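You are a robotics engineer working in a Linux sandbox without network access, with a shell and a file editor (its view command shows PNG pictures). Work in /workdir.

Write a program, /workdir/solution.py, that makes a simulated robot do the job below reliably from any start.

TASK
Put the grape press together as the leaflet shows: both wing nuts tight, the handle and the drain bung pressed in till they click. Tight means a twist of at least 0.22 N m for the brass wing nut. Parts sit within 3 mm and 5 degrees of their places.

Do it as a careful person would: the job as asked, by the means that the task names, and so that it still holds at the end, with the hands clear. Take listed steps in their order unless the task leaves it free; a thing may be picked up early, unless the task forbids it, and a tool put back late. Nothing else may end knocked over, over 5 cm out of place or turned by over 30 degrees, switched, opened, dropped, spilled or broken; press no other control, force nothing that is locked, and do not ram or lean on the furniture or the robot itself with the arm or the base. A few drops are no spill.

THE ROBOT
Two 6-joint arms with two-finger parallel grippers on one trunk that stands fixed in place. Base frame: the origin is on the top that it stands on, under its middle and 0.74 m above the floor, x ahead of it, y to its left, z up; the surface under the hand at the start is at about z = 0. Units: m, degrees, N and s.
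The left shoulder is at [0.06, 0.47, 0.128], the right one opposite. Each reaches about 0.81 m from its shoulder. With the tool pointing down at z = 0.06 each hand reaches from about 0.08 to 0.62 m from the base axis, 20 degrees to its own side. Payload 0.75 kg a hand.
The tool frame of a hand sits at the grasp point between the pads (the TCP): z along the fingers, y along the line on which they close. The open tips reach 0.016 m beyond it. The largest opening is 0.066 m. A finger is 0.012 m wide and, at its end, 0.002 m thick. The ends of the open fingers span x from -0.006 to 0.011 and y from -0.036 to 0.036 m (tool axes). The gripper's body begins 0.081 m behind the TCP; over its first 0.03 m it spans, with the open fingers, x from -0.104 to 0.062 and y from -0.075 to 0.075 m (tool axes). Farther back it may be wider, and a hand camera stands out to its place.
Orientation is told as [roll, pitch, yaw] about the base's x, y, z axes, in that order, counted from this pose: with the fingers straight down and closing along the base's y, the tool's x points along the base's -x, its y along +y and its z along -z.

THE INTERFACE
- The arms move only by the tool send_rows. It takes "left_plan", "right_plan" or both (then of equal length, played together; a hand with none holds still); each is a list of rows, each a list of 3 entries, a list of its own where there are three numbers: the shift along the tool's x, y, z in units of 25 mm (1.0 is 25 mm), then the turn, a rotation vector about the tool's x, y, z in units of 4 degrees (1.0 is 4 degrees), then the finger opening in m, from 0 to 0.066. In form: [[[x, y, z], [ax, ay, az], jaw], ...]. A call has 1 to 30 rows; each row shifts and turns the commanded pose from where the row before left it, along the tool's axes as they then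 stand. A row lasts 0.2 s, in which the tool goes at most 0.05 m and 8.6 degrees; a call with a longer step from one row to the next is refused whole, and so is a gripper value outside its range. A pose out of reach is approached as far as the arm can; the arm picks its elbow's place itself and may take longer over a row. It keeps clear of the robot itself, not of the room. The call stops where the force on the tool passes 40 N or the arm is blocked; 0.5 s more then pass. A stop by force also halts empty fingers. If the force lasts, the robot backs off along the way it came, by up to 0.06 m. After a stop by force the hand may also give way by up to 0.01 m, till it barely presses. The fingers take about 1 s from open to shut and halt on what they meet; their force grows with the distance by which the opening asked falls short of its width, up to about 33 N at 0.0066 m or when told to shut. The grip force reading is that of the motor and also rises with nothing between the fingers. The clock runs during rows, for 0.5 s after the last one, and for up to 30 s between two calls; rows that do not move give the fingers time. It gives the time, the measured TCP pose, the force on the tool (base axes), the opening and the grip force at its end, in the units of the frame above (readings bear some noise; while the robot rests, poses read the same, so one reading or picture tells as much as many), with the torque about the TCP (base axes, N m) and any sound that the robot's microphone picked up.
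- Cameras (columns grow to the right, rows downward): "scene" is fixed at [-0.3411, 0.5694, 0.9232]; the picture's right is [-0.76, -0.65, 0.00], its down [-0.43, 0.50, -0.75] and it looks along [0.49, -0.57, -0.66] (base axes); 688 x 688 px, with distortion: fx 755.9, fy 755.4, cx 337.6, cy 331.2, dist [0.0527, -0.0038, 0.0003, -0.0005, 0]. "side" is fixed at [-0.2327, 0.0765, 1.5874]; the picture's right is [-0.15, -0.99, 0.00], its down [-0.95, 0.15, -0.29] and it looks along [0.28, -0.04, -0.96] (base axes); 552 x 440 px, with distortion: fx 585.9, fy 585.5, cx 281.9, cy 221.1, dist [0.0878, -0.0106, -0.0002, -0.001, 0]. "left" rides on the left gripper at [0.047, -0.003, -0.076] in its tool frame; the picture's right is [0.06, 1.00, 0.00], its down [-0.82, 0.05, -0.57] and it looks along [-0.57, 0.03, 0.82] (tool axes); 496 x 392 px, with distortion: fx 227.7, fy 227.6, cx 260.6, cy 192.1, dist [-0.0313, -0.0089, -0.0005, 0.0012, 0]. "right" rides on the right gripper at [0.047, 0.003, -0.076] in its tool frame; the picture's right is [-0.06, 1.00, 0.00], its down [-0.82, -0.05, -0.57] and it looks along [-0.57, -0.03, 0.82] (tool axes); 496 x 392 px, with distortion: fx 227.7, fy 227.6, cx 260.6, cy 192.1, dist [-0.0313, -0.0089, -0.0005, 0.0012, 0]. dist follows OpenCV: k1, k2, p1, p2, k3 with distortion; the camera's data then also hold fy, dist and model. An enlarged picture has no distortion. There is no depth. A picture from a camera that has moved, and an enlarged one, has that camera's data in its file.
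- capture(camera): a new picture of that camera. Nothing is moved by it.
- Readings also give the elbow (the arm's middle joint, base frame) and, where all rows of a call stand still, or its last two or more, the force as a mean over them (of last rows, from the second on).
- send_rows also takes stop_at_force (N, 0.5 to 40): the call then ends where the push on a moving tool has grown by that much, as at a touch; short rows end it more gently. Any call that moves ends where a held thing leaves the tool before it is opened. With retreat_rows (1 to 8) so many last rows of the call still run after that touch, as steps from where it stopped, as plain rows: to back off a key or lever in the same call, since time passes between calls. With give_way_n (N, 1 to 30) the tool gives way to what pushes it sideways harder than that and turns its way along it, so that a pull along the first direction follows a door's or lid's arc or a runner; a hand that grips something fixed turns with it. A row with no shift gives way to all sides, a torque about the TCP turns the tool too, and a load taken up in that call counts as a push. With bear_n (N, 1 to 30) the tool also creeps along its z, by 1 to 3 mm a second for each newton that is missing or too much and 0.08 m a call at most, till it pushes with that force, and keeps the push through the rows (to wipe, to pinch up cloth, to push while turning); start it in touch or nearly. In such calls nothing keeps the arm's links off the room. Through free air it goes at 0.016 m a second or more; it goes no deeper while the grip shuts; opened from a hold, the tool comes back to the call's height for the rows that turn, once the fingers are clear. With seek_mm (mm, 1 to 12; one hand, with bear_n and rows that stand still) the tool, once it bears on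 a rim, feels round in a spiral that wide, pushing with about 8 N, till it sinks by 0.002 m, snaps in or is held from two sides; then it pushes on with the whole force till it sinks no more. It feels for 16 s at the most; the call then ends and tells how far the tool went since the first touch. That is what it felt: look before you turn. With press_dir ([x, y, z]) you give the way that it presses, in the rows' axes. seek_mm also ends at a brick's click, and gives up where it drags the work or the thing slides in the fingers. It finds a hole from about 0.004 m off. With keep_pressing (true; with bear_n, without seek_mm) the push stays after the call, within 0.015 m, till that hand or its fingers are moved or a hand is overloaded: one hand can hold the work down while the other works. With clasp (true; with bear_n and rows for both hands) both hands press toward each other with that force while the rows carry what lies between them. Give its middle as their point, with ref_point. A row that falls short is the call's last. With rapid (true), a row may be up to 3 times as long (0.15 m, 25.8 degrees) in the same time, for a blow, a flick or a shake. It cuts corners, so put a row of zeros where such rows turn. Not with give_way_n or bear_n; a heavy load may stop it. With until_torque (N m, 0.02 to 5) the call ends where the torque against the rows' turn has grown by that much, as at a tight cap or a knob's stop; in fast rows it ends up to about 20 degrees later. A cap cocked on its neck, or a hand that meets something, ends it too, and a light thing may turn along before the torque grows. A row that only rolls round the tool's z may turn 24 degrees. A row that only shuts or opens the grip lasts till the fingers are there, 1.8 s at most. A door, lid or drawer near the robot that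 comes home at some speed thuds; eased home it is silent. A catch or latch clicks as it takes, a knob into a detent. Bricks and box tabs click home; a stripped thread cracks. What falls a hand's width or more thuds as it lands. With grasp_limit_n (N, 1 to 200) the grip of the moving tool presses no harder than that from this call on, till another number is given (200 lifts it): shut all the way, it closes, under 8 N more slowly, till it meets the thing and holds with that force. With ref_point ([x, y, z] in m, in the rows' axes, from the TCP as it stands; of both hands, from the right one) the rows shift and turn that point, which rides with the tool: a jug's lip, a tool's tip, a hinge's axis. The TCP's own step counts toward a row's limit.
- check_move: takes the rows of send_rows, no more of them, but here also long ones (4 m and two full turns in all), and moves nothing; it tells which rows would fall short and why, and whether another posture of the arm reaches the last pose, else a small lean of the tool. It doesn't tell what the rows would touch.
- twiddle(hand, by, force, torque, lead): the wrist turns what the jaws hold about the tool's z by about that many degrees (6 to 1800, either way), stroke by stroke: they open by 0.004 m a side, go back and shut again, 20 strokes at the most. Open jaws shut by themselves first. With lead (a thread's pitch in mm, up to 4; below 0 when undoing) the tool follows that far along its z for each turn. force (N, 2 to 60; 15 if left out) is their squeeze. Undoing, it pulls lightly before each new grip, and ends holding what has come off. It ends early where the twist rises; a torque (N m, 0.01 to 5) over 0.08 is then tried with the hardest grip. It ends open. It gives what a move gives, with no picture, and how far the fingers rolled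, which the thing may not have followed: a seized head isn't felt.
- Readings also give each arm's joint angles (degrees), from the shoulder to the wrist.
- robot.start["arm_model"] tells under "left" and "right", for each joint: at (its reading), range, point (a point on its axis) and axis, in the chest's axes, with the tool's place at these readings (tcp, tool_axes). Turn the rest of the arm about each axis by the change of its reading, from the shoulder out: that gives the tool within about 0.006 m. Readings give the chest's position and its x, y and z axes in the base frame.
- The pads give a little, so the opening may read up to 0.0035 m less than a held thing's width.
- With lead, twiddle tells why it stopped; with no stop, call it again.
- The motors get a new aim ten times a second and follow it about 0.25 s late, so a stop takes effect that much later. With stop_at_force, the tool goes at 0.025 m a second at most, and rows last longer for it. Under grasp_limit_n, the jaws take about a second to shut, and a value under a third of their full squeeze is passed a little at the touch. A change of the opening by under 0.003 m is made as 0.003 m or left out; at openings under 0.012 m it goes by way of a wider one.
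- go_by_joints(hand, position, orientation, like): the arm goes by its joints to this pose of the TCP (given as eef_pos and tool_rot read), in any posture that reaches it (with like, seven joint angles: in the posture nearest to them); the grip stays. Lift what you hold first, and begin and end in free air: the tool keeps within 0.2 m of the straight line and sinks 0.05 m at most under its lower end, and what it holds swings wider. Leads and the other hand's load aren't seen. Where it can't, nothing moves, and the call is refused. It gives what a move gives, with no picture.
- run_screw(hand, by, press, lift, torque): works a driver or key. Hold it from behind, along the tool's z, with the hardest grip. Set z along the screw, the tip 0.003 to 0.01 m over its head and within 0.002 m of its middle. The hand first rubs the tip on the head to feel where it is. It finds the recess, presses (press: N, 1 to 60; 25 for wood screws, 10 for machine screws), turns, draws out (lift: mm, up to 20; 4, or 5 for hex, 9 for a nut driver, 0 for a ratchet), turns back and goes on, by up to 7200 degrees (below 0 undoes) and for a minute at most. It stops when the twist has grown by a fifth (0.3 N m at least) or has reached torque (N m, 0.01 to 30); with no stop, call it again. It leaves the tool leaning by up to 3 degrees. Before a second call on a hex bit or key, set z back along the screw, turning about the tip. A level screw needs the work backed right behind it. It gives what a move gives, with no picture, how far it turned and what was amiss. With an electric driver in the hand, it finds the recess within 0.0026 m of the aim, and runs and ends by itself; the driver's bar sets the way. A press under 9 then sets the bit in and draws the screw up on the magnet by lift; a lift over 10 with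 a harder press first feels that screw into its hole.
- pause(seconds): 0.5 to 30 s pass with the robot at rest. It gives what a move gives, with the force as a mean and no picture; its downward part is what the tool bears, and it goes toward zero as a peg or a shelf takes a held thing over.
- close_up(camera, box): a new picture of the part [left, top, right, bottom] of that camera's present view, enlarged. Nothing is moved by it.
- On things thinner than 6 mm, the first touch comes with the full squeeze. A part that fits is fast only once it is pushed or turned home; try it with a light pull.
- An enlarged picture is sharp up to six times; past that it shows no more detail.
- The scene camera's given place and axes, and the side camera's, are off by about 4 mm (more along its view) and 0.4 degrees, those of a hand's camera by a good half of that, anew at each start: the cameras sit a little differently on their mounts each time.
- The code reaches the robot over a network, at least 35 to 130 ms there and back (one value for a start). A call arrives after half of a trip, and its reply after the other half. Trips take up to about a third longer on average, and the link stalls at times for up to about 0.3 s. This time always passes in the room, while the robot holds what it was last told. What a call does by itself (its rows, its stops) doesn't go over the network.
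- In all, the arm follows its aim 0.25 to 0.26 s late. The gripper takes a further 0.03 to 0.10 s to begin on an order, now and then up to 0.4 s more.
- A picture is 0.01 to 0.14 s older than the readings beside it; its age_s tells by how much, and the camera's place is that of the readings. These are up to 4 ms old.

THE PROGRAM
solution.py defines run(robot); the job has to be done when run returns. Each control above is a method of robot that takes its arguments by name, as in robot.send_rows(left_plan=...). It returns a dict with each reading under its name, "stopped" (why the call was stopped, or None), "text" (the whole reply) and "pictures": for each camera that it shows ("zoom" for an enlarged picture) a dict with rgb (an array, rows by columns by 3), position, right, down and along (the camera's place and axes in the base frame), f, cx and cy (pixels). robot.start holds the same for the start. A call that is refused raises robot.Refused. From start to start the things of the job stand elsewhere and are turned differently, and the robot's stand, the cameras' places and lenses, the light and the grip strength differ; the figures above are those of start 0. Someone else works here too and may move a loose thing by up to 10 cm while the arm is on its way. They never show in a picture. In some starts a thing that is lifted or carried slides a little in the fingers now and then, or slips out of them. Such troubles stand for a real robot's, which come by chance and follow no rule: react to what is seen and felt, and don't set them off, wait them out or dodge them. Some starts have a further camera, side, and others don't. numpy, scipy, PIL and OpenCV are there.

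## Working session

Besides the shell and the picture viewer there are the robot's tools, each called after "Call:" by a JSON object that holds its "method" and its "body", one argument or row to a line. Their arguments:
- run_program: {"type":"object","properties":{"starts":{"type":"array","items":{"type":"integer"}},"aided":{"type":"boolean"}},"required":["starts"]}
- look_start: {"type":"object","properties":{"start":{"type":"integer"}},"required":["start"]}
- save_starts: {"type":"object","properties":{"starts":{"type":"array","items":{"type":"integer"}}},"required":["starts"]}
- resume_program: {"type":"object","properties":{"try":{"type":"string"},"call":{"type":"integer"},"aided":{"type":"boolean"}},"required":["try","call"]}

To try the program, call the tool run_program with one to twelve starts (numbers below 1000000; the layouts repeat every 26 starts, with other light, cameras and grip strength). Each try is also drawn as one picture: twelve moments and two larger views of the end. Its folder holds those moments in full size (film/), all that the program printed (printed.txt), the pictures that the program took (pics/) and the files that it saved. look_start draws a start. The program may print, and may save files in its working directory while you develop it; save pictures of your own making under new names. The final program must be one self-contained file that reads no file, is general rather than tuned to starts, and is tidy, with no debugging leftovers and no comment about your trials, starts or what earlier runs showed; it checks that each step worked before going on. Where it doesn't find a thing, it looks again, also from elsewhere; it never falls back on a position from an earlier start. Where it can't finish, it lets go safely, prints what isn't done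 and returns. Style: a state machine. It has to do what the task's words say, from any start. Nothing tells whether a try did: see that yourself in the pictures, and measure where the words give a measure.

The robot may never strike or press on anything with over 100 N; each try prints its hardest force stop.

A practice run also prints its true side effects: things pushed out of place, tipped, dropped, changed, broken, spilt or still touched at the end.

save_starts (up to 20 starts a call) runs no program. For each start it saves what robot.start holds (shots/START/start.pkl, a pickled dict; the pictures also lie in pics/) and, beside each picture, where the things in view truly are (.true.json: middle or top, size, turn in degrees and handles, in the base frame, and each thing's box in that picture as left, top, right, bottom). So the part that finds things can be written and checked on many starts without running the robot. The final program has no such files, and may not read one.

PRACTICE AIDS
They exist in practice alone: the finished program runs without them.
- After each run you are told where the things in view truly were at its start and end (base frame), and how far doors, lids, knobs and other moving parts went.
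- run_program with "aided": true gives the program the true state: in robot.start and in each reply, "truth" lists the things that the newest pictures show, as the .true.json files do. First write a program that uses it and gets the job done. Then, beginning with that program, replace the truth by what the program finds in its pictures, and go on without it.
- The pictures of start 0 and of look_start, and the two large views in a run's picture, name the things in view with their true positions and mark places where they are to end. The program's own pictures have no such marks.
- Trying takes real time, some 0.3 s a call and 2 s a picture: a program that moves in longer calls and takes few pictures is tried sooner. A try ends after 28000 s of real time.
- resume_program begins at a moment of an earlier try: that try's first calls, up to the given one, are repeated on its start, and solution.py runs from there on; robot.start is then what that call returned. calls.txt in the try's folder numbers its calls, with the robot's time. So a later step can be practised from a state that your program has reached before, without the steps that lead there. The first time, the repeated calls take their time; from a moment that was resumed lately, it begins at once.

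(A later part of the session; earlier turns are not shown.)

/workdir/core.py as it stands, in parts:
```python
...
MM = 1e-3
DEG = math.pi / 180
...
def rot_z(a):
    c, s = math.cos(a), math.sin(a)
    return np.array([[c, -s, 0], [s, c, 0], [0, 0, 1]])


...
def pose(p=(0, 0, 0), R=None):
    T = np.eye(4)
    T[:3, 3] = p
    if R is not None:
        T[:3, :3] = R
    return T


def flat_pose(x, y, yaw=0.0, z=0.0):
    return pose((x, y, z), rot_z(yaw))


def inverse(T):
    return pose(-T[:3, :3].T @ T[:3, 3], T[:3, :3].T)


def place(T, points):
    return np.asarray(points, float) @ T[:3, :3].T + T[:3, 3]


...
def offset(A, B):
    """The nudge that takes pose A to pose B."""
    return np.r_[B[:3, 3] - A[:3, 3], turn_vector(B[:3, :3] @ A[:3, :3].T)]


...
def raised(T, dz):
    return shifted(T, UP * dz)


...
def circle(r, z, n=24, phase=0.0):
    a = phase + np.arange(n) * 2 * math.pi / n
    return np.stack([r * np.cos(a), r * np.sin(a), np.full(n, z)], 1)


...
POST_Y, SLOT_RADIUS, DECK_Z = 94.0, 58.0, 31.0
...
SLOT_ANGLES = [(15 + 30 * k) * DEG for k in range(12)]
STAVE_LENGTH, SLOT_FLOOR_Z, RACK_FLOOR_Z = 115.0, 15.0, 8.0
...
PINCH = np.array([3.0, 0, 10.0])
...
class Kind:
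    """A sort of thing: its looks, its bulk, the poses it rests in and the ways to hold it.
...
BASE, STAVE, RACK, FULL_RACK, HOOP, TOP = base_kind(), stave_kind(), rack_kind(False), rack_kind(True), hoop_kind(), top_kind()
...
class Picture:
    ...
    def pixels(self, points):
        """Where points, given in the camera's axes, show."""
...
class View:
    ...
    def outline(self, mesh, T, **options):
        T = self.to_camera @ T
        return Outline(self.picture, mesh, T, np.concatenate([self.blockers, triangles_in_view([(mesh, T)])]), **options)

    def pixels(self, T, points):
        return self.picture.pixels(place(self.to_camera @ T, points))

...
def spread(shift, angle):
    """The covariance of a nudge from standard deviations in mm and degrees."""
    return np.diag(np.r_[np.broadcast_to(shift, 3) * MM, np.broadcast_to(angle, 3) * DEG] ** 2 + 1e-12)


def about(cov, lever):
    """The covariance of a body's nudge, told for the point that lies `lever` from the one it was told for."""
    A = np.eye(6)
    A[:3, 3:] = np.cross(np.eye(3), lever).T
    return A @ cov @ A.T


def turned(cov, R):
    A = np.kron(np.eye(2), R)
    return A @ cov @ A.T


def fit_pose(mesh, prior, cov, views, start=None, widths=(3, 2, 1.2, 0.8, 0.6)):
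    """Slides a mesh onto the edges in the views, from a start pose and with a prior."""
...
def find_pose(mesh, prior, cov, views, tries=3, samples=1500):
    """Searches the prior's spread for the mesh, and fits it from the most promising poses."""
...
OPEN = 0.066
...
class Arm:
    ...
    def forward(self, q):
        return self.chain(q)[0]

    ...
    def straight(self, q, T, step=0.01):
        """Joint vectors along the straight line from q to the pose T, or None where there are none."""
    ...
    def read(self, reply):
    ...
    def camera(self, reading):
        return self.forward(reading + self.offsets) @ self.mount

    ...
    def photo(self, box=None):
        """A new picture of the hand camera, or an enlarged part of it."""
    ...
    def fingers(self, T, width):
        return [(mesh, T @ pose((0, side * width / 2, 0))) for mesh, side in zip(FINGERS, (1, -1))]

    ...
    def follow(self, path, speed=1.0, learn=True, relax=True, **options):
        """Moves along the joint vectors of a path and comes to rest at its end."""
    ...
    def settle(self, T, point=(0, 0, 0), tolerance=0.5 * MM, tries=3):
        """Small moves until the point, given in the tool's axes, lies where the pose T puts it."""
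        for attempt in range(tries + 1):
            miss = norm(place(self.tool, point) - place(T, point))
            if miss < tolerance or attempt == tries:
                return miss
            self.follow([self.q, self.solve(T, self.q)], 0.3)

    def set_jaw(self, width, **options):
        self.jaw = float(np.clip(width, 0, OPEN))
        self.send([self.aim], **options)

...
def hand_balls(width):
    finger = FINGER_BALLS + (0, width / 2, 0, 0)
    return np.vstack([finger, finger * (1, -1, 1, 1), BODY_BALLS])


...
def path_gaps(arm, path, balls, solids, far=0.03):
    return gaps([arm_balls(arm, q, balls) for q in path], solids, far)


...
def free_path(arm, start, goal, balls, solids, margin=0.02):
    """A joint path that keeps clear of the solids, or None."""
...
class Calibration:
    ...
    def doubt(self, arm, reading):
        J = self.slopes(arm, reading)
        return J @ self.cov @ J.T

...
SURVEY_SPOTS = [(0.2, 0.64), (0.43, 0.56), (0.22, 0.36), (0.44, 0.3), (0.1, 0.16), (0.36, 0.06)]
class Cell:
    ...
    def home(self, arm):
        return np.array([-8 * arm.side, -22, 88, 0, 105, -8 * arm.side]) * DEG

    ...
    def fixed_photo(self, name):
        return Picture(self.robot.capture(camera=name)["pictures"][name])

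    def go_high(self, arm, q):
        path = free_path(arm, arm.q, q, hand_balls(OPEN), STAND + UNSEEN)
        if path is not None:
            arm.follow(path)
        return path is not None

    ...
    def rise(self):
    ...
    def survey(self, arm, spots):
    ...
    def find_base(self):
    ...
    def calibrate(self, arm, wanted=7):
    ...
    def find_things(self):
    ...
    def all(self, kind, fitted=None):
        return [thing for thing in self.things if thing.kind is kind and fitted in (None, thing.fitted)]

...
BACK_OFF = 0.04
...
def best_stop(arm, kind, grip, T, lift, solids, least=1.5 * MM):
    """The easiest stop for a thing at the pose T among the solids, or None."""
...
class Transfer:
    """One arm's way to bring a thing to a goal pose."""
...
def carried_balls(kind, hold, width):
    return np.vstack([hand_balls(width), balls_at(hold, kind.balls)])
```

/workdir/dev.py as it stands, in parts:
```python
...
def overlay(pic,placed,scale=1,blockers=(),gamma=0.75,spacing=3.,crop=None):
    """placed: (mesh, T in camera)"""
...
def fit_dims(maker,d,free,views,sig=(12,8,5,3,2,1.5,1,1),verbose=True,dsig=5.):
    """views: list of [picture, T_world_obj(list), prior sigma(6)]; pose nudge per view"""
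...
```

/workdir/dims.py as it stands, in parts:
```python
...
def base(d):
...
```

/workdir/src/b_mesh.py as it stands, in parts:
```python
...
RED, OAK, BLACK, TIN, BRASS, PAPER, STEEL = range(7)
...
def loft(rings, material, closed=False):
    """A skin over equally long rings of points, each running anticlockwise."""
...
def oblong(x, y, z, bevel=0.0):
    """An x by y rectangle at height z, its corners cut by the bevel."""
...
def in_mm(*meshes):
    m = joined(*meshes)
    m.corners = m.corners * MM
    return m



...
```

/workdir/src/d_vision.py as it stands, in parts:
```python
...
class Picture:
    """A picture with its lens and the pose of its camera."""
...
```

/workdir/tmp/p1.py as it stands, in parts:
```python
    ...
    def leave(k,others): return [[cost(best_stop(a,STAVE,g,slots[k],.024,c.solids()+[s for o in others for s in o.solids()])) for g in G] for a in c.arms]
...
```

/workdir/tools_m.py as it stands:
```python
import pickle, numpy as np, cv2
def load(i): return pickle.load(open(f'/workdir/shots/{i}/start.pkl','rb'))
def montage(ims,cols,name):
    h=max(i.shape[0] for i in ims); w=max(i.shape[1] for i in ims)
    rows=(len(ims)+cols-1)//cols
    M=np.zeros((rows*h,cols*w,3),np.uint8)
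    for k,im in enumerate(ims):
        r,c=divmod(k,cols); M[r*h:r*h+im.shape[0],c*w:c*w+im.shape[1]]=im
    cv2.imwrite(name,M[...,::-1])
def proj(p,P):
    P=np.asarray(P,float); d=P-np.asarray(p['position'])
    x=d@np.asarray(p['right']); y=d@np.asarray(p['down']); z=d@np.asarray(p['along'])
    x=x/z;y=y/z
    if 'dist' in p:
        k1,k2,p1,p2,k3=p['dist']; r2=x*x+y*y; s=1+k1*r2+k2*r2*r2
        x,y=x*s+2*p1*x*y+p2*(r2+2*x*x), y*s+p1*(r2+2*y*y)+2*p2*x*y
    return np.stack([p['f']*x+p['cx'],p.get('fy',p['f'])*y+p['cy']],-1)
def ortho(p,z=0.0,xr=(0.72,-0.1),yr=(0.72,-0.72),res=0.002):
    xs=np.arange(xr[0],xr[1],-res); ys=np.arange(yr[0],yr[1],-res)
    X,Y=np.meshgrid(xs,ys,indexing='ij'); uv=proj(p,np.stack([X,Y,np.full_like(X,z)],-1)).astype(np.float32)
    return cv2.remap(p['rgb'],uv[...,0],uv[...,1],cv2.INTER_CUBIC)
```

```bash
cd /workdir && cat > build.py <<'E'
import glob,sys,re
def text(): return ''.join(open(f).read() for f in sorted(glob.glob('/workdir/src/*.py')))
if __name__=='__main__':
    t=text(); hooks=open('/workdir/hooks.py').read()
    open('/workdir/core.py','w').write(t+hooks)
    if len(sys.argv)>1:
        if sys.argv[1]=='final': out=''.join(l for l in t.splitlines(True) if not l.rstrip().endswith('#D'))
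        else: out=t+hooks+open(sys.argv[1]).read()
        open('/workdir/solution.py','w').write(out)
E
cat > hooks.py <<'E'

# ---- dev hooks
import pickle,time,sys,types,io,os,traceback
np.set_printoptions(precision=2,suppress=True,linewidth=220)
class DEV: f=None; calls=0; t=0; n=0; pics=True; first=0
def f6(v): return '[%s|%s]'%(' '.join('%.1f'%x for x in v[:3]*1e3),' '.join('%.1f'%x for x in v[3:]/DEG))
def LOG(*a):
    if DEV.f: print('%d %.0f'%(DEV.calls,DEV.t),*[('%.2f'%x if isinstance(x,float) else x) for x in a],file=DEV.f,flush=True)
def raw(p): return dict(rgb=p.rgb,f=p.f[0],fy=p.f[1],cx=p.centre[0],cy=p.centre[1],camera=p.camera,hand=p.arm.hand if p.arm else None,reading=p.reading,width=p.width,white=p.white,**({} if p.dist is None else dict(dist=p.dist)))
def SHOW(tag,view,*placed):
    if not (DEV.f and DEV.pics): return
    pic=view.picture; im=(255*(pic.rgb/255.)**.7).astype(np.uint8).copy()
    for (m,T),col in zip(placed,[(0,255,255),(0,255,0),(255,0,255)]*9):
        o=view.outline(m,T,spacing=4.)
        for u in np.round(view.pixels(T,o.points)).astype(int): cv2.circle(im,(int(u[0]),int(u[1])),0,col,-1)
    os.makedirs('v',exist_ok=True); name='v/%04d_%s'%(DEV.calls,tag.replace(' ','_'))
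    cv2.imwrite(name+'.jpg',im[...,::-1],[cv2.IMWRITE_JPEG_QUALITY,92])
    np.savez(name+'.npz',cam=inverse(view.to_camera),Ts=[T for m,T in placed],f=pic.f,c=pic.centre,dist=[] if pic.dist is None else pic.dist,white=pic.white,width=pic.width or 0,
             tool=pic.arm.forward(pic.reading+pic.arm.offsets) if pic.arm else np.eye(4),jpg=cv2.imencode('.jpg',pic.rgb,[cv2.IMWRITE_JPEG_QUALITY,97,cv2.IMWRITE_JPEG_SAMPLING_FACTOR,cv2.IMWRITE_JPEG_SAMPLING_FACTOR_444])[1])
class Proxy:
    def __init__(self,r): self.r=r; self.start=r.start; self.Refused=r.Refused
    def __getattr__(self,n):
        f=getattr(self.r,n)
        def g(**k):
            DEV.calls+=1; out=f(**k); DEV.t=out.get('t',DEV.t)
            txt=out.get('text','')
            snd=[l for l in txt.split('\n') if 'sound' in l.lower() or 'microphone' in l.lower() or 'heard' in l.lower()]
            if out.get('stopped') or snd or n in('twiddle',): LOG('!!',n,out.get('stopped'),snd, txt[:400].replace('\n',' / ') if n=='twiddle' else '')
            return out
        return g
def _kinds(): return {n:v for n,v in globals().items() if isinstance(v,Kind)}
def SAVE(obj,tag):
    if not DEV.f: return
    K={id(v):('k',n) for n,v in _kinds().items()}
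    for n,v in _kinds().items(): K[id(v.mesh)]=('m',n)
    class P(pickle.Pickler):
        def persistent_id(s,o):
            if isinstance(o,Proxy): return ('r',0)
            if isinstance(o,type) and globals().get(o.__name__) is o and o.__module__==Kind.__module__: return ('c',o.__name__)
            return K.get(id(o))
    os.makedirs('s',exist_ok=True)
    P(open('s/%04d_%s.pkl'%(DEV.calls,tag.replace(' ','_')),'wb')).dump(obj)
def RESTORE(path,robot):
    class U(pickle.Unpickler):
        def persistent_load(s,p): return robot if p[0]=='r' else globals()[p[1]].mesh if p[0]=='m' else globals()[p[1]]
    DEV.calls=int(os.path.basename(path)[:4])
    return U(open(path,'rb')).load()
def begin(robot):
    DEV.f=open('log.txt','w'); cv2.setNumThreads(1); return Proxy(robot)
E
cat > src/j_hands.py <<'E'


# ---------------------------------------------------------------- taking, carrying and leaving things

class Setback(Exception):
    """A step did not go as planned."""


class Hands(Cell):
    """The moves that all steps share.  One arm works at a time while the other waits at home."""

    def __init__(self, robot):
        super().__init__(robot)
        self.held = self.hold = self.holder = None

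    def move(self, arm, q, jaw=None):
        for other in self.arms:
            if other is not arm and np.abs(other.q - self.home(other)).max() > 5 * DEG:
                self.go(other, self.home(other), OPEN)
        self.go(arm, q, jaw)

    def go(self, arm, q, jaw=None):
        if self.holder is arm:
            balls = carried_balls(self.held.kind, self.hold, arm.width)
        else:
            balls = np.vstack([hand_balls(arm.jaw), hand_balls(arm.jaw if jaw is None else jaw)])
        solids = self.solids(self.held)
        path = free_path(arm, arm.q, q, balls, solids)
        if path is None:
            raise Setback("no free path")
        if jaw is not None:
            arm.jaw = jaw
        arm.follow(path, np.clip(path_gaps(arm, path, balls, solids) / 0.025, 0.25, 1.0))

    def line(self, arm, T, speed=0.3, **options):
        path = arm.straight(arm.q, T, 0.005)
        if path is None:
            raise Setback("out of reach")
        arm.follow(path, speed, **options)

    def close_photo(self, arm, points, margin):
        """An enlarged picture around some points."""
        local = place(inverse(arm.camera(arm.reading)), points)
        uv, size = arm.lens.pixels(local), arm.lens.size
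        pad = margin * arm.lens.f[0] / max(0.05, local[:, 2].mean())
        low, high = np.clip(uv.min(0) - pad, 0, size), np.clip(uv.max(0) + pad, 0, size)
        half = size / 2 * max(0.2, ((high - low) / size).max())
        if half[0] > 0.42 * size[0]:
            return arm.photo()
        centre = np.clip((low + high) / 2, half, size - half)
        return arm.photo(np.r_[centre - half, centre + half])

    def refit(self, arm, thing, shift=4.0):
        """Fits a resting thing anew in a close picture."""
        kind = thing.kind
        picture = self.close_photo(arm, place(thing.T, kind.balls[:, :3]), 3 * shift * MM)
        view = self.view(picture, self.blockers(thing))
        cov = about(spread((shift, shift, 1.2), (0.8, 0.8, max(1.5, 0.04 * shift / kind.radius))), thing.T[:3, 3] - thing.centre)
        fit = find_pose(kind.mesh, thing.T, cov, [view])
        LOG('refit', kind.name, f6(offset(thing.T, fit.T)), fit.share, fit.count)  #D
        SHOW('refit ' + kind.name, view, (kind.mesh, fit.T))  #D
        if fit.share < 0.4 or fit.count < 40:
            raise Setback(f"the {kind.name} is not where it was")
        thing.T = fit.T

    def take(self, arm, thing, grip, stop, lift):
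        self.move(arm, stop.back, grip.opening)
        self.refit(arm, thing)
        tool = thing.T @ grip.T
        arm.settle(tool @ pose(-Z * BACK_OFF), tolerance=1.5 * MM, tries=1)
        self.line(arm, tool)
        LOG('at', f6(offset(tool, arm.tool)), 'q', arm.q / DEG)  #D
        arm.settle(tool, tolerance=1.0 * MM, tries=2)
        before = arm.tool
        arm.set_jaw(0)
        LOG('shut', f6(offset(tool, arm.tool)), arm.width * 1e3, arm.reply[arm.hand + '_finger_force'])  #D
        if not grip.width - 4.5 * MM < arm.width < grip.width + 2 * MM:
            raise Setback(f"the fingers missed the {thing.kind.name}")
        hold = inverse(before) @ thing.T
        hold[1, 3] = inverse(grip.T)[1, 3]
        self.held, self.hold, self.holder = thing, hold, arm
        arm.load = thing.kind.mass, place(hold, thing.kind.centre)
        self.line(arm, raised(arm.tool, lift))

    def see_hold(self, arm, wide=True):
        """Measures how the held thing sits in the fingers."""
        kind = self.held.kind
        picture = self.close_photo(arm, place(arm.tool @ self.hold, kind.balls[:, :3]), 0.012)
        view, tool = self.view(picture, self.blockers(self.held)), arm.forward(picture.reading + arm.offsets)
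        cov = about(spread((2, 0.7, 2), (1.5, 3, 1.5)), self.hold[:3, 3] - PINCH * MM)
        fit = find_pose(kind.mesh, tool @ self.hold, turned(cov, tool[:3, :3]), [view])
        LOG('hold', kind.name, f6(offset(self.hold, inverse(tool) @ fit.T)), fit.share, fit.count, 'sd', f6(np.sqrt(np.diag(turned(fit.cov, tool[:3, :3].T)))), 'w', arm.width * 1e3)  #D
        SHOW('hold ' + kind.name, view, (kind.mesh, fit.T))  #D
        if fit.share < 0.35 or fit.count < 40:
            raise Setback(f"the {kind.name} has slipped")
        self.hold = inverse(tool) @ fit.T

    def see_base(self, arm):
        """The base's pose as this arm finds it from where it stands."""
        picture = arm.photo()
        blockers = self.blockers(self.base, self.held)
        if self.holder is arm:
            blockers.append((self.held.kind.mesh, arm.tool @ self.hold))
        view, calibration = self.view(picture, blockers), self.calibration
        prior = calibration.base
        fit = fit_pose(BASE.mesh, prior, calibration.doubt(arm, picture.reading) + spread(0.8, 0.3), [view])
        LOG('base', f6(offset(prior, fit.T)), fit.share, fit.count, 'sd', f6(np.sqrt(np.diag(fit.cov))))  #D
        SHOW('base', view, (BASE.mesh, fit.T))  #D
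        return fit.T if fit.share > 0.4 and fit.count > 80 else prior

    def let_go(self, arm, opening):
        thing = self.held
        thing.T = arm.tool @ self.hold
        self.held = self.holder = arm.load = None
        arm.set_jaw(opening)
        self.line(arm, arm.tool @ pose(-Z * BACK_OFF), 0.5)
E
cat > x_1.py <<'E'

def prepare(robot):
    c=Hands(robot); c.rise()
    c.go_high(c.arms[1],c.home(c.arms[1]))
    for arm in c.arms:
        c.survey(arm,SURVEY_SPOTS); c.go_high(arm,c.home(arm))
    c.pictures+=[c.fixed_photo(n) for n in c.fixed_cameras]
    c.find_base()
    for arm in c.arms:
        c.calibrate(arm); c.go_high(arm,c.home(arm))
    c.find_things(); LOG('found',[(t.kind.name,t.centre.round(3).tolist()) for t in c.things if t.kind is not STAVE])
    SAVE(c,'found'); return c
def run(robot):
    robot=begin(robot); c=prepare(robot)
    for arm,k,gi in ((0,5,2),(0,0,1),(1,6,3),(1,11,2),(0,2,12)):
        arm=c.arms[arm]; opts=[]
        seat=pose(R=rot_z(SLOT_ANGLES[k]))@pose(np.array([SLOT_RADIUS,0,SLOT_FLOOR_Z])*MM)
        for th in c.all(STAVE,False):
            for g in (STAVE.grips[gi],STAVE.grips[gi+5]):
                a=best_stop(arm,STAVE,g,th.T,.026,c.solids(th))
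                for S in (seat,seat@flat_pose(0,0,math.pi)):
                    b=a and best_stop(arm,STAVE,g,c.base.T@S,.024,c.solids(th))
                    if b: opts.append((Transfer(arm,th,g,S,a,b)))
        p=min(opts,key=lambda p:p.cost); LOG('== slot',k,arm.hand,p.cost)
        c.take(arm,p.thing,p.grip,p.take,.026)
        c.see_hold(arm)
        c.move(arm,p.leave.lifted)
        c.see_hold(arm); B=c.see_base(arm)
        pic=c.close_photo(arm,place(arm.tool@c.hold,[[0,0,0],[0,0,.01]]),.02); SHOW('foot',c.view(pic),(STAVE.mesh,arm.tool@c.hold),(BASE.mesh,B))
        goal=B@p.goal
        def err(): return f6(offset(goal,arm.tool@c.hold))
        arm.settle(raised(goal,.024)@inverse(c.hold),c.hold[:3,3],1*MM,2); LOG('over',err())
        for z in (.019,.010,.003,-.004,-.011):
            c.line(arm,raised(goal,z)@inverse(c.hold),.12,learn=False); LOG('z',z*1e3,err(),arm.force)
        arm.aim=arm.aim; c.line(arm,arm.tool,.1,learn=False); LOG('relaxed',err())
        c.let_go(arm,p.grip.opening); p.thing.fitted=True
        p.thing.T=raised(goal,(p.thing.T-goal)[2,3]); c.refit(arm,p.thing,1.5); LOG('seat',f6(offset(B@p.goal,p.thing.T)))
        SAVE(c,'stave')
E
python3 build.py x_1.py
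```

```text
(no output)
```

Call:
{"method": "run_program", "body": {
  "starts": [4]
}}

```text
start 4: the program crashed; ended at 341 s after 183 calls; force stops 0; side effects: none; picture: runs/013_start4/film.png
truly, at the start (base frame, m): oak stave middle [0.191, 0.203, 0.066], turned -94.0 degrees; oak stave middle [0.243, 0.199, 0.066], turned -94.0 degrees; oak stave middle [0.187, 0.157, 0.066], turned -94.0 degrees; oak stave middle [0.239, 0.153, 0.066], turned -94.0 degrees; oak stave middle [0.184, 0.111, 0.066], turned -94.0 degrees; oak stave middle [0.236, 0.107, 0.066], turned -94.0 degrees; oak stave middle [0.206, -0.203, 0.066], turned -92.0 degrees; oak stave middle [0.258, -0.205, 0.066], turned -92.0 degrees; oak stave middle [0.205, -0.249, 0.066], turned -92.0 degrees; oak stave middle [0.257, -0.251, 0.066], turned -92.0 degrees; oak stave middle [0.203, -0.295, 0.066], turned -92.0 degrees; oak stave middle [0.255, -0.297, 0.066], turned -92.0 degrees; black eared hoop middle [0.411, 0.115, 0.008], turned -82.0 degrees; tinned top hoop middle [0.398, -0.189, 0.01], turned -97.0 degrees; press follower middle [0.315, -0.401, 0.042], turned -87.0 degrees; red press beam middle [0.39, 0.488, 0.044], turned -154.0 degrees
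truly, at the end (base frame, m): oak stave middle [0.191, 0.203, 0.066], turned -94.0 degrees; oak stave middle [0.243, 0.199, 0.066], turned -94.0 degrees; oak stave middle [0.351, 0.015, 0.07], turned 15.0 degrees; oak stave middle [0.239, 0.153, 0.066], turned -94.0 degrees; oak stave middle [0.239, 0.015, 0.07], turned -15.0 degrees; oak stave middle [0.233, 0.054, 0.032], turned 135.0 degrees; oak stave middle [0.239, -0.015, 0.07], turned -165.0 degrees; oak stave middle [0.258, -0.205, 0.066], turned -92.0 degrees; oak stave middle [0.205, -0.249, 0.066], turned -92.0 degrees; oak stave middle [0.257, -0.251, 0.066], turned -92.0 degrees; oak stave middle [0.203, -0.295, 0.066], turned -92.0 degrees; oak stave middle [0.351, -0.015, 0.07], turned -15.0 degrees; black eared hoop middle [0.411, 0.115, 0.008], turned -82.0 degrees; tinned top hoop middle [0.398, -0.189, 0.01], turned -97.0 degrees; press follower middle [0.315, -0.401, 0.042], turned -87.0 degrees; red press beam middle [0.39, 0.488, 0.044], turned -154.0 degrees
Traceback (most recent call last):
  File "solution.py", line 1689, in run
    p.thing.T=raised(goal,(p.thing.T-goal)[2,3]); c.refit(arm,p.thing,1.5); LOG('seat',f6(offset(B@p.goal,p.thing.T)))
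                                                  ~~~~~~~^^^^^^^^^^^^^^^^^
  File "solution.py", line 1550, in refit
    raise Setback(f"the {kind.name} is not where it was")
<run_path>.Setback: the stave is not where it was
```

```bash
cd /workdir && cut -c1-200 runs/013_start4/log.txt | awk 'NR>1' | sed -n '1,34p;52,90p'; cat > mv.py <<'E'
import sys,glob,cv2,numpy as np
from tools_m import montage
# mv.py run cols size pattern...
run=sys.argv[1]; cols=int(sys.argv[2]); size=int(sys.argv[3]); fs=[]
for p in sys.argv[4:]: fs+=sorted(glob.glob(f'/workdir/runs/{run}/v/{p}*.jpg'))
ims=[]
for f in fs:
    im=cv2.imread(f)[...,::-1]; k=size/im.shape[1]; im=cv2.resize(im,None,fx=k,fy=k,interpolation=cv2.INTER_AREA if k<1 else cv2.INTER_CUBIC).copy()
    cv2.putText(im,f.split('/')[-3][:3]+'.'+f.split('/')[-3][9:]+' '+f.split('/')[-1][:-4],(3,12),0,.42,(0,0,255),1); ims.append(im)
montage(ims,cols,'/workdir/tmp/a.png'); print(len(ims))
E
ls runs/013_start4/v | grep jpg | tr '\n' ' '
```

```text
67 142 == slot 5 left 0.32
69 157 refit stave [1.7 0.6 0.1|0.3 0.0 -0.0] 0.67 398
71 161 at [-0.1 0.8 -2.7|0.2 0.1 -0.0] q [-66.22  10.3   98.67  -9.14  76.3  120.14]
74 165 shut [-0.2 0.6 -0.6|0.0 0.0 -0.1] 10.80 32.60
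76 167 hold stave [-2.8 0.7 0.6|-0.2 -0.0 0.1] 0.65 437 sd [0.1 0.1 0.2|0.1 0.1 0.2] w 10.80
79 175 hold stave [0.3 -0.1 -0.4|0.0 -0.0 -0.2] 0.62 441 sd [0.1 0.1 0.2|0.1 0.1 0.2] w 10.80
80 175 base [0.4 0.4 -0.5|0.1 0.2 0.1] 0.76 455 sd [0.1 0.1 0.2|0.2 0.2 0.1]
83 178 over [-0.3 0.6 24.1|0.1 0.0 -0.1]
84 180 z 19.00 [-0.1 -0.7 20.8|-0.2 -0.0 -0.2] [ 0.5 -2.3 -1.1]
85 182 z 10.00 [-0.6 -1.0 12.1|-0.2 -0.1 -0.1] [-2.2  3.1 -3.1]
86 184 z 3.00 [-0.8 -0.7 3.6|-0.2 0.1 -0.1] [-3.3  5.  -5.2]
87 185 z -4.00 [-0.5 -1.0 -1.2|-0.3 -0.0 -0.1] [-1.8  1.  -2.4]
88 187 z -11.00 [-0.0 -3.2 -1.2|-1.0 -0.3 0.0] [-0.3  1.7  1.9]
89 189 relaxed [-0.0 -2.9 -1.3|-1.0 -0.3 -0.0]
92 192 refit stave [0.2 0.5 0.1|-0.2 -0.2 -0.3] 0.64 476
92 192 seat [0.2 0.5 -1.1|-0.2 -0.2 -0.3]
92 192 == slot 0 left 3.68
94 196 refit stave [1.1 1.3 0.9|0.2 -0.3 0.1] 0.66 332
95 199 at [-0.0 1.1 0.7|0.1 0.1 -0.1] q [-67.42  -0.35 111.13   0.24  69.26 -63.72]
97 201 shut [-0.4 0.1 0.3|-0.1 0.0 -0.1] 10.80 33.00
99 203 hold stave [-0.1 -0.2 0.2|0.2 -0.1 -0.1] 0.69 389 sd [0.1 0.1 0.2|0.0 0.1 0.2] w 10.80
102 212 hold stave [0.1 0.0 -0.1|-0.0 -0.0 0.2] 0.68 408 sd [0.1 0.1 0.2|0.0 0.1 0.2] w 10.80
103 212 base [0.0 -1.0 -0.4|0.1 -0.0 0.1] 0.66 460 sd [0.1 0.1 0.3|0.2 0.2 0.1]
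106 215 over [-0.7 0.3 26.6|-0.1 0.0 -0.1]
107 217 z 19.00 [-0.8 1.3 18.9|0.2 0.1 -0.1] [ 1.5 -2.5 -0.3]
108 219 z 10.00 [-0.5 -0.1 13.9|-0.4 -0.2 -0.0] [-7.3  9.3 -3.6]
109 220 z 3.00 [-0.6 0.4 3.1|0.1 0.1 -0.0] [-0.8 -1.  -0.3]
110 222 z -4.00 [0.1 -0.2 -0.6|-0.4 -0.2 0.0] [-8.8 12.1 -4.5]
111 224 z -11.00 [1.6 -3.3 -0.9|-1.1 -0.6 0.0] [-0.6  2.2  2. ]
112 226 relaxed [0.8 -3.1 -0.8|-1.1 -0.5 0.0]
115 229 refit stave [0.3 -0.9 1.2|-0.6 -0.4 -0.1] 0.60 459
115 229 seat [0.3 -0.9 0.4|-0.6 -0.4 -0.1]
115 229 == slot 6 right 0.67
118 240 refit stave [1.0 1.6 0.5|0.4 0.4 -0.2] 0.67 297
142 276 shut [-0.4 0.4 -0.3|0.0 0.3 -0.1] 10.80 33.20
144 278 hold stave [0.9 -0.3 -0.1|0.4 0.4 -0.2] 0.67 415 sd [0.1 0.1 0.2|0.1 0.1 0.2] w 10.80
146 284 hold stave [-1.0 0.0 -0.0|-0.0 -0.6 -0.0] 0.62 405 sd [0.1 0.1 0.2|0.1 0.1 0.2] w 10.80
147 284 base [0.5 -0.6 -0.3|0.1 0.1 0.1] 0.72 287 sd [0.1 0.2 0.4|0.2 0.2 0.1]
150 287 over [-1.0 0.3 22.7|0.0 0.1 0.1]
151 289 z 19.00 [0.6 -1.9 17.6|-0.3 -0.1 -0.2] [-6.3 -9.7 -6.6]
152 291 z 10.00 [-0.7 -0.7 9.5|-0.1 0.1 -0.2] [ -9.2 -13.1  -7. ]
153 293 z 3.00 [-0.4 -1.3 1.8|-0.3 0.1 -0.2] [ -7.5 -10.8  -7.1]
154 294 z -4.00 [-0.1 0.2 -0.8|0.1 -0.1 -0.1] [ -8.5 -11.6  -4.8]
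155 296 z -11.00 [2.0 3.2 -0.9|0.8 -0.6 0.0] [5.3 6.5 9.5]
156 298 relaxed [1.9 3.1 -0.4|0.8 -0.6 0.0]
159 301 refit stave [-0.5 -0.9 0.2|-0.0 0.2 0.1] 0.63 482
159 301 seat [-0.5 -0.9 -0.2|-0.0 0.2 0.1]
159 301 == slot 2 left 1.02
162 311 refit stave [1.0 0.4 0.8|0.5 -0.3 0.2] 0.63 478
164 315 at [-0.2 0.7 -0.9|0.3 0.1 0.2] q [ -66.46   17.19   88.24    4.94   84.09 -154.01]
166 317 shut [-0.2 -0.1 0.0|-0.0 0.0 -0.2] 21.80 32.70
168 319 hold stave [-0.6 1.0 0.3|-0.4 0.6 0.3] 0.64 507 sd [0.1 0.1 0.1|0.1 0.1 0.3] w 21.80
170 323 hold stave [-0.9 0.0 -0.2|-0.0 -0.6 -0.1] 0.69 497 sd [0.1 0.1 0.1|0.1 0.1 0.3] w 21.80
171 323 base [0.8 -0.5 -0.5|0.1 0.1 0.2] 0.61 224 sd [0.2 0.3 0.5|0.3 0.2 0.2]
174 326 over [-0.1 0.6 23.4|0.2 0.1 -0.2]
175 328 z 19.00 [0.2 -0.1 18.5|-0.0 -0.1 -0.0] [-0.5  2.1 -2.9]
176 330 z 10.00 [1.0 -2.5 17.1|-0.7 -0.6 -0.2] [ 3.3 -8.1  8.3]
177 332 z 3.00 [1.6 -4.1 16.9|-1.4 -0.8 -0.2] [-0.5 -1.4  8.8]
178 334 z -4.00 [1.0 -7.6 16.1|-2.2 -1.2 -0.2] [-3.2  3.7  9.5]
179 337 z -11.00 [0.6 -7.7 11.8|-2.5 -1.2 -0.3] [-9.  12.6  8.4]
180 338 relaxed [0.6 -7.7 11.8|-2.5 -1.3 -0.3]
183 341 refit stave [-0.7 0.6 -0.6|0.4 0.4 -0.1] 0.02 629
0069_refit_stave.jpg 0076_hold_stave.jpg 0079_hold_stave.jpg 0080_base.jpg 0081_foot.jpg 0092_refit_stave.jpg 0094_refit_stave.jpg 0099_hold_stave.jpg 0102_hold_stave.jpg 0103_base.jpg 0104_foot.jpg 0115_refit_stave.jpg 0118_refit_stave.jpg 0123_hold_stave.jpg 0125_hold_stave.jpg 0126_base.jpg 0127_foot.jpg 0137_refit_stave.jpg 0139_refit_stave.jpg 0144_hold_stave.jpg 0146_hold_stave.jpg 0147_base.jpg 0148_foot.jpg 0159_refit_stave.jpg 0162_refit_stave.jpg 0168_hold_stave.jpg 0170_hold_stave.jpg 0171_base.jpg 0172_foot.jpg 0183_refit_stave.jpg 
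```

```bash
cd /workdir && ./py mv.py 013_start4 3 496 0069 0076 0080 0081 0104 0171 0172 0183 0168
```

```text
9
```

View /workdir/tmp/a.png

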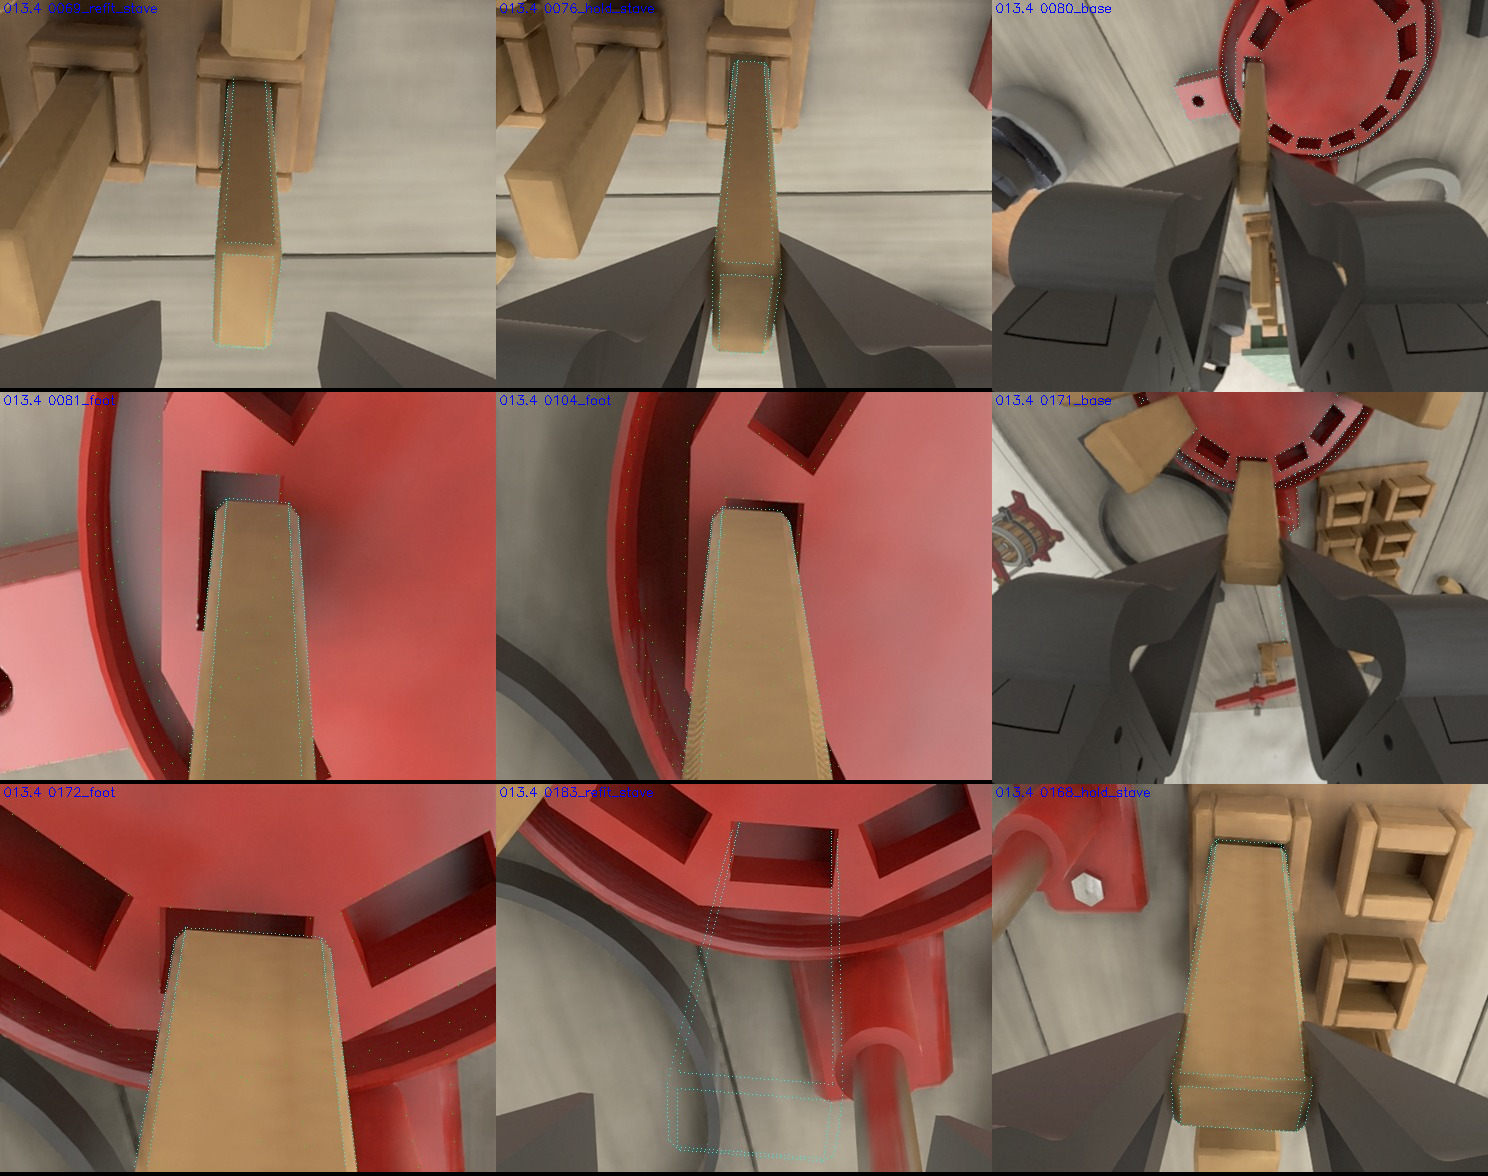

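```bash
cd /workdir && sed -n '1,3p;66,70p' runs/013_start4/calls.txt | cut -c1-150; ls runs/013_start4/s; cat >> dev.py <<'E'
def shot(f):
    z=np.load(f); d=dict(rgb=cv2.imdecode(z['jpg'],1),f=z['f'][0],fy=z['f'][1],cx=z['c'][0],cy=z['c'][1])
    if len(z['dist']): d['dist']=z['dist']
    p=Picture(d,z['cam'],z['white']); p.width=float(z['width']); p.tool=z['tool']; return p,z['Ts']
def shots(pat):
    import glob; return [shot(f) for f in sorted(glob.glob('/workdir/runs/'+pat+'.npz'))]
E
cat > tmp/s2.py <<'E'
from dev import *
def st(d):
    b=d['b']; x,y,L=d['x'],d['y'],d['L']
    return in_mm(loft([oblong(x-2*d['c'],y-2*d['c'],0,.05),oblong(x,y,d['ch'],b),oblong(x,y,L-d['t'],b),oblong(x-2*d['t'],y-2*d['t'],L,.05)],OAK))
S=shots('013_start4/v/*hold_stave')
d=dict(x=12,y=23,L=115,b=1.5,c=1.5,ch=1.5,t=1.5)
views=[[p,T[0],[.002]*3+[.02]*3] for p,T in S]
d,Ts=fit_dims(st,d,['y','L','b','c','ch','t'],views,sig=(3,2,1.5,1,1,.8,.8))
for (p,T0),T in zip(S,Ts): print(f6(offset(inverse(p.tool)@T0[0],inverse(p.tool)@T)),end=' ')
ims=[]
for k in (1,3,9):
    p=S[k][0]; im=overlay(p,[(st(d),inverse(p.camera)@Ts[k])],scale=3,spacing=14,crop=30); ims.append(im)
montage(ims,3,'tmp/a.png')
E
./py tmp/s2.py
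```

```text
1 1.4 s send_rows
2 2.2 s go_by_joints
3 5.7 s pause
66 138.2 s capture
67 142.1 s send_rows
68 157.3 s send_rows
69 157.3 s close_up
70 158.8 s send_rows
0067_found.pkl
0092_stave.pkl
0115_stave.pkl
0137_stave.pkl
0159_stave.pkl
y=22.9(0.1), L=114.7(0.6), b=1.4(0.0), c=1.5(5.0), ch=2.2(0.8), t=1.4(0.0)  inl 0.76
[0.2 0.0 -0.1|-0.0 0.2 -0.0] [0.2 -0.0 -0.1|0.0 0.2 0.1] [0.1 -0.0 0.2|0.0 0.2 0.1] [0.1 -0.0 0.1|0.0 0.2 0.1] [-0.4 -0.0 0.1|-0.0 -0.1 -0.1] [0.2 0.0 -0.1|-0.0 0.2 -0.0] [0.2 -0.0 0.0|0.0 0.2 0.2] [0.2 -0.0 0.1|0.0 0.2 0.2] [0.3 -0.1 -0.2|0.0 0.2 -0.0] [0.2 -0.0 -0.2|0.0 0.2 -0.0] 
```

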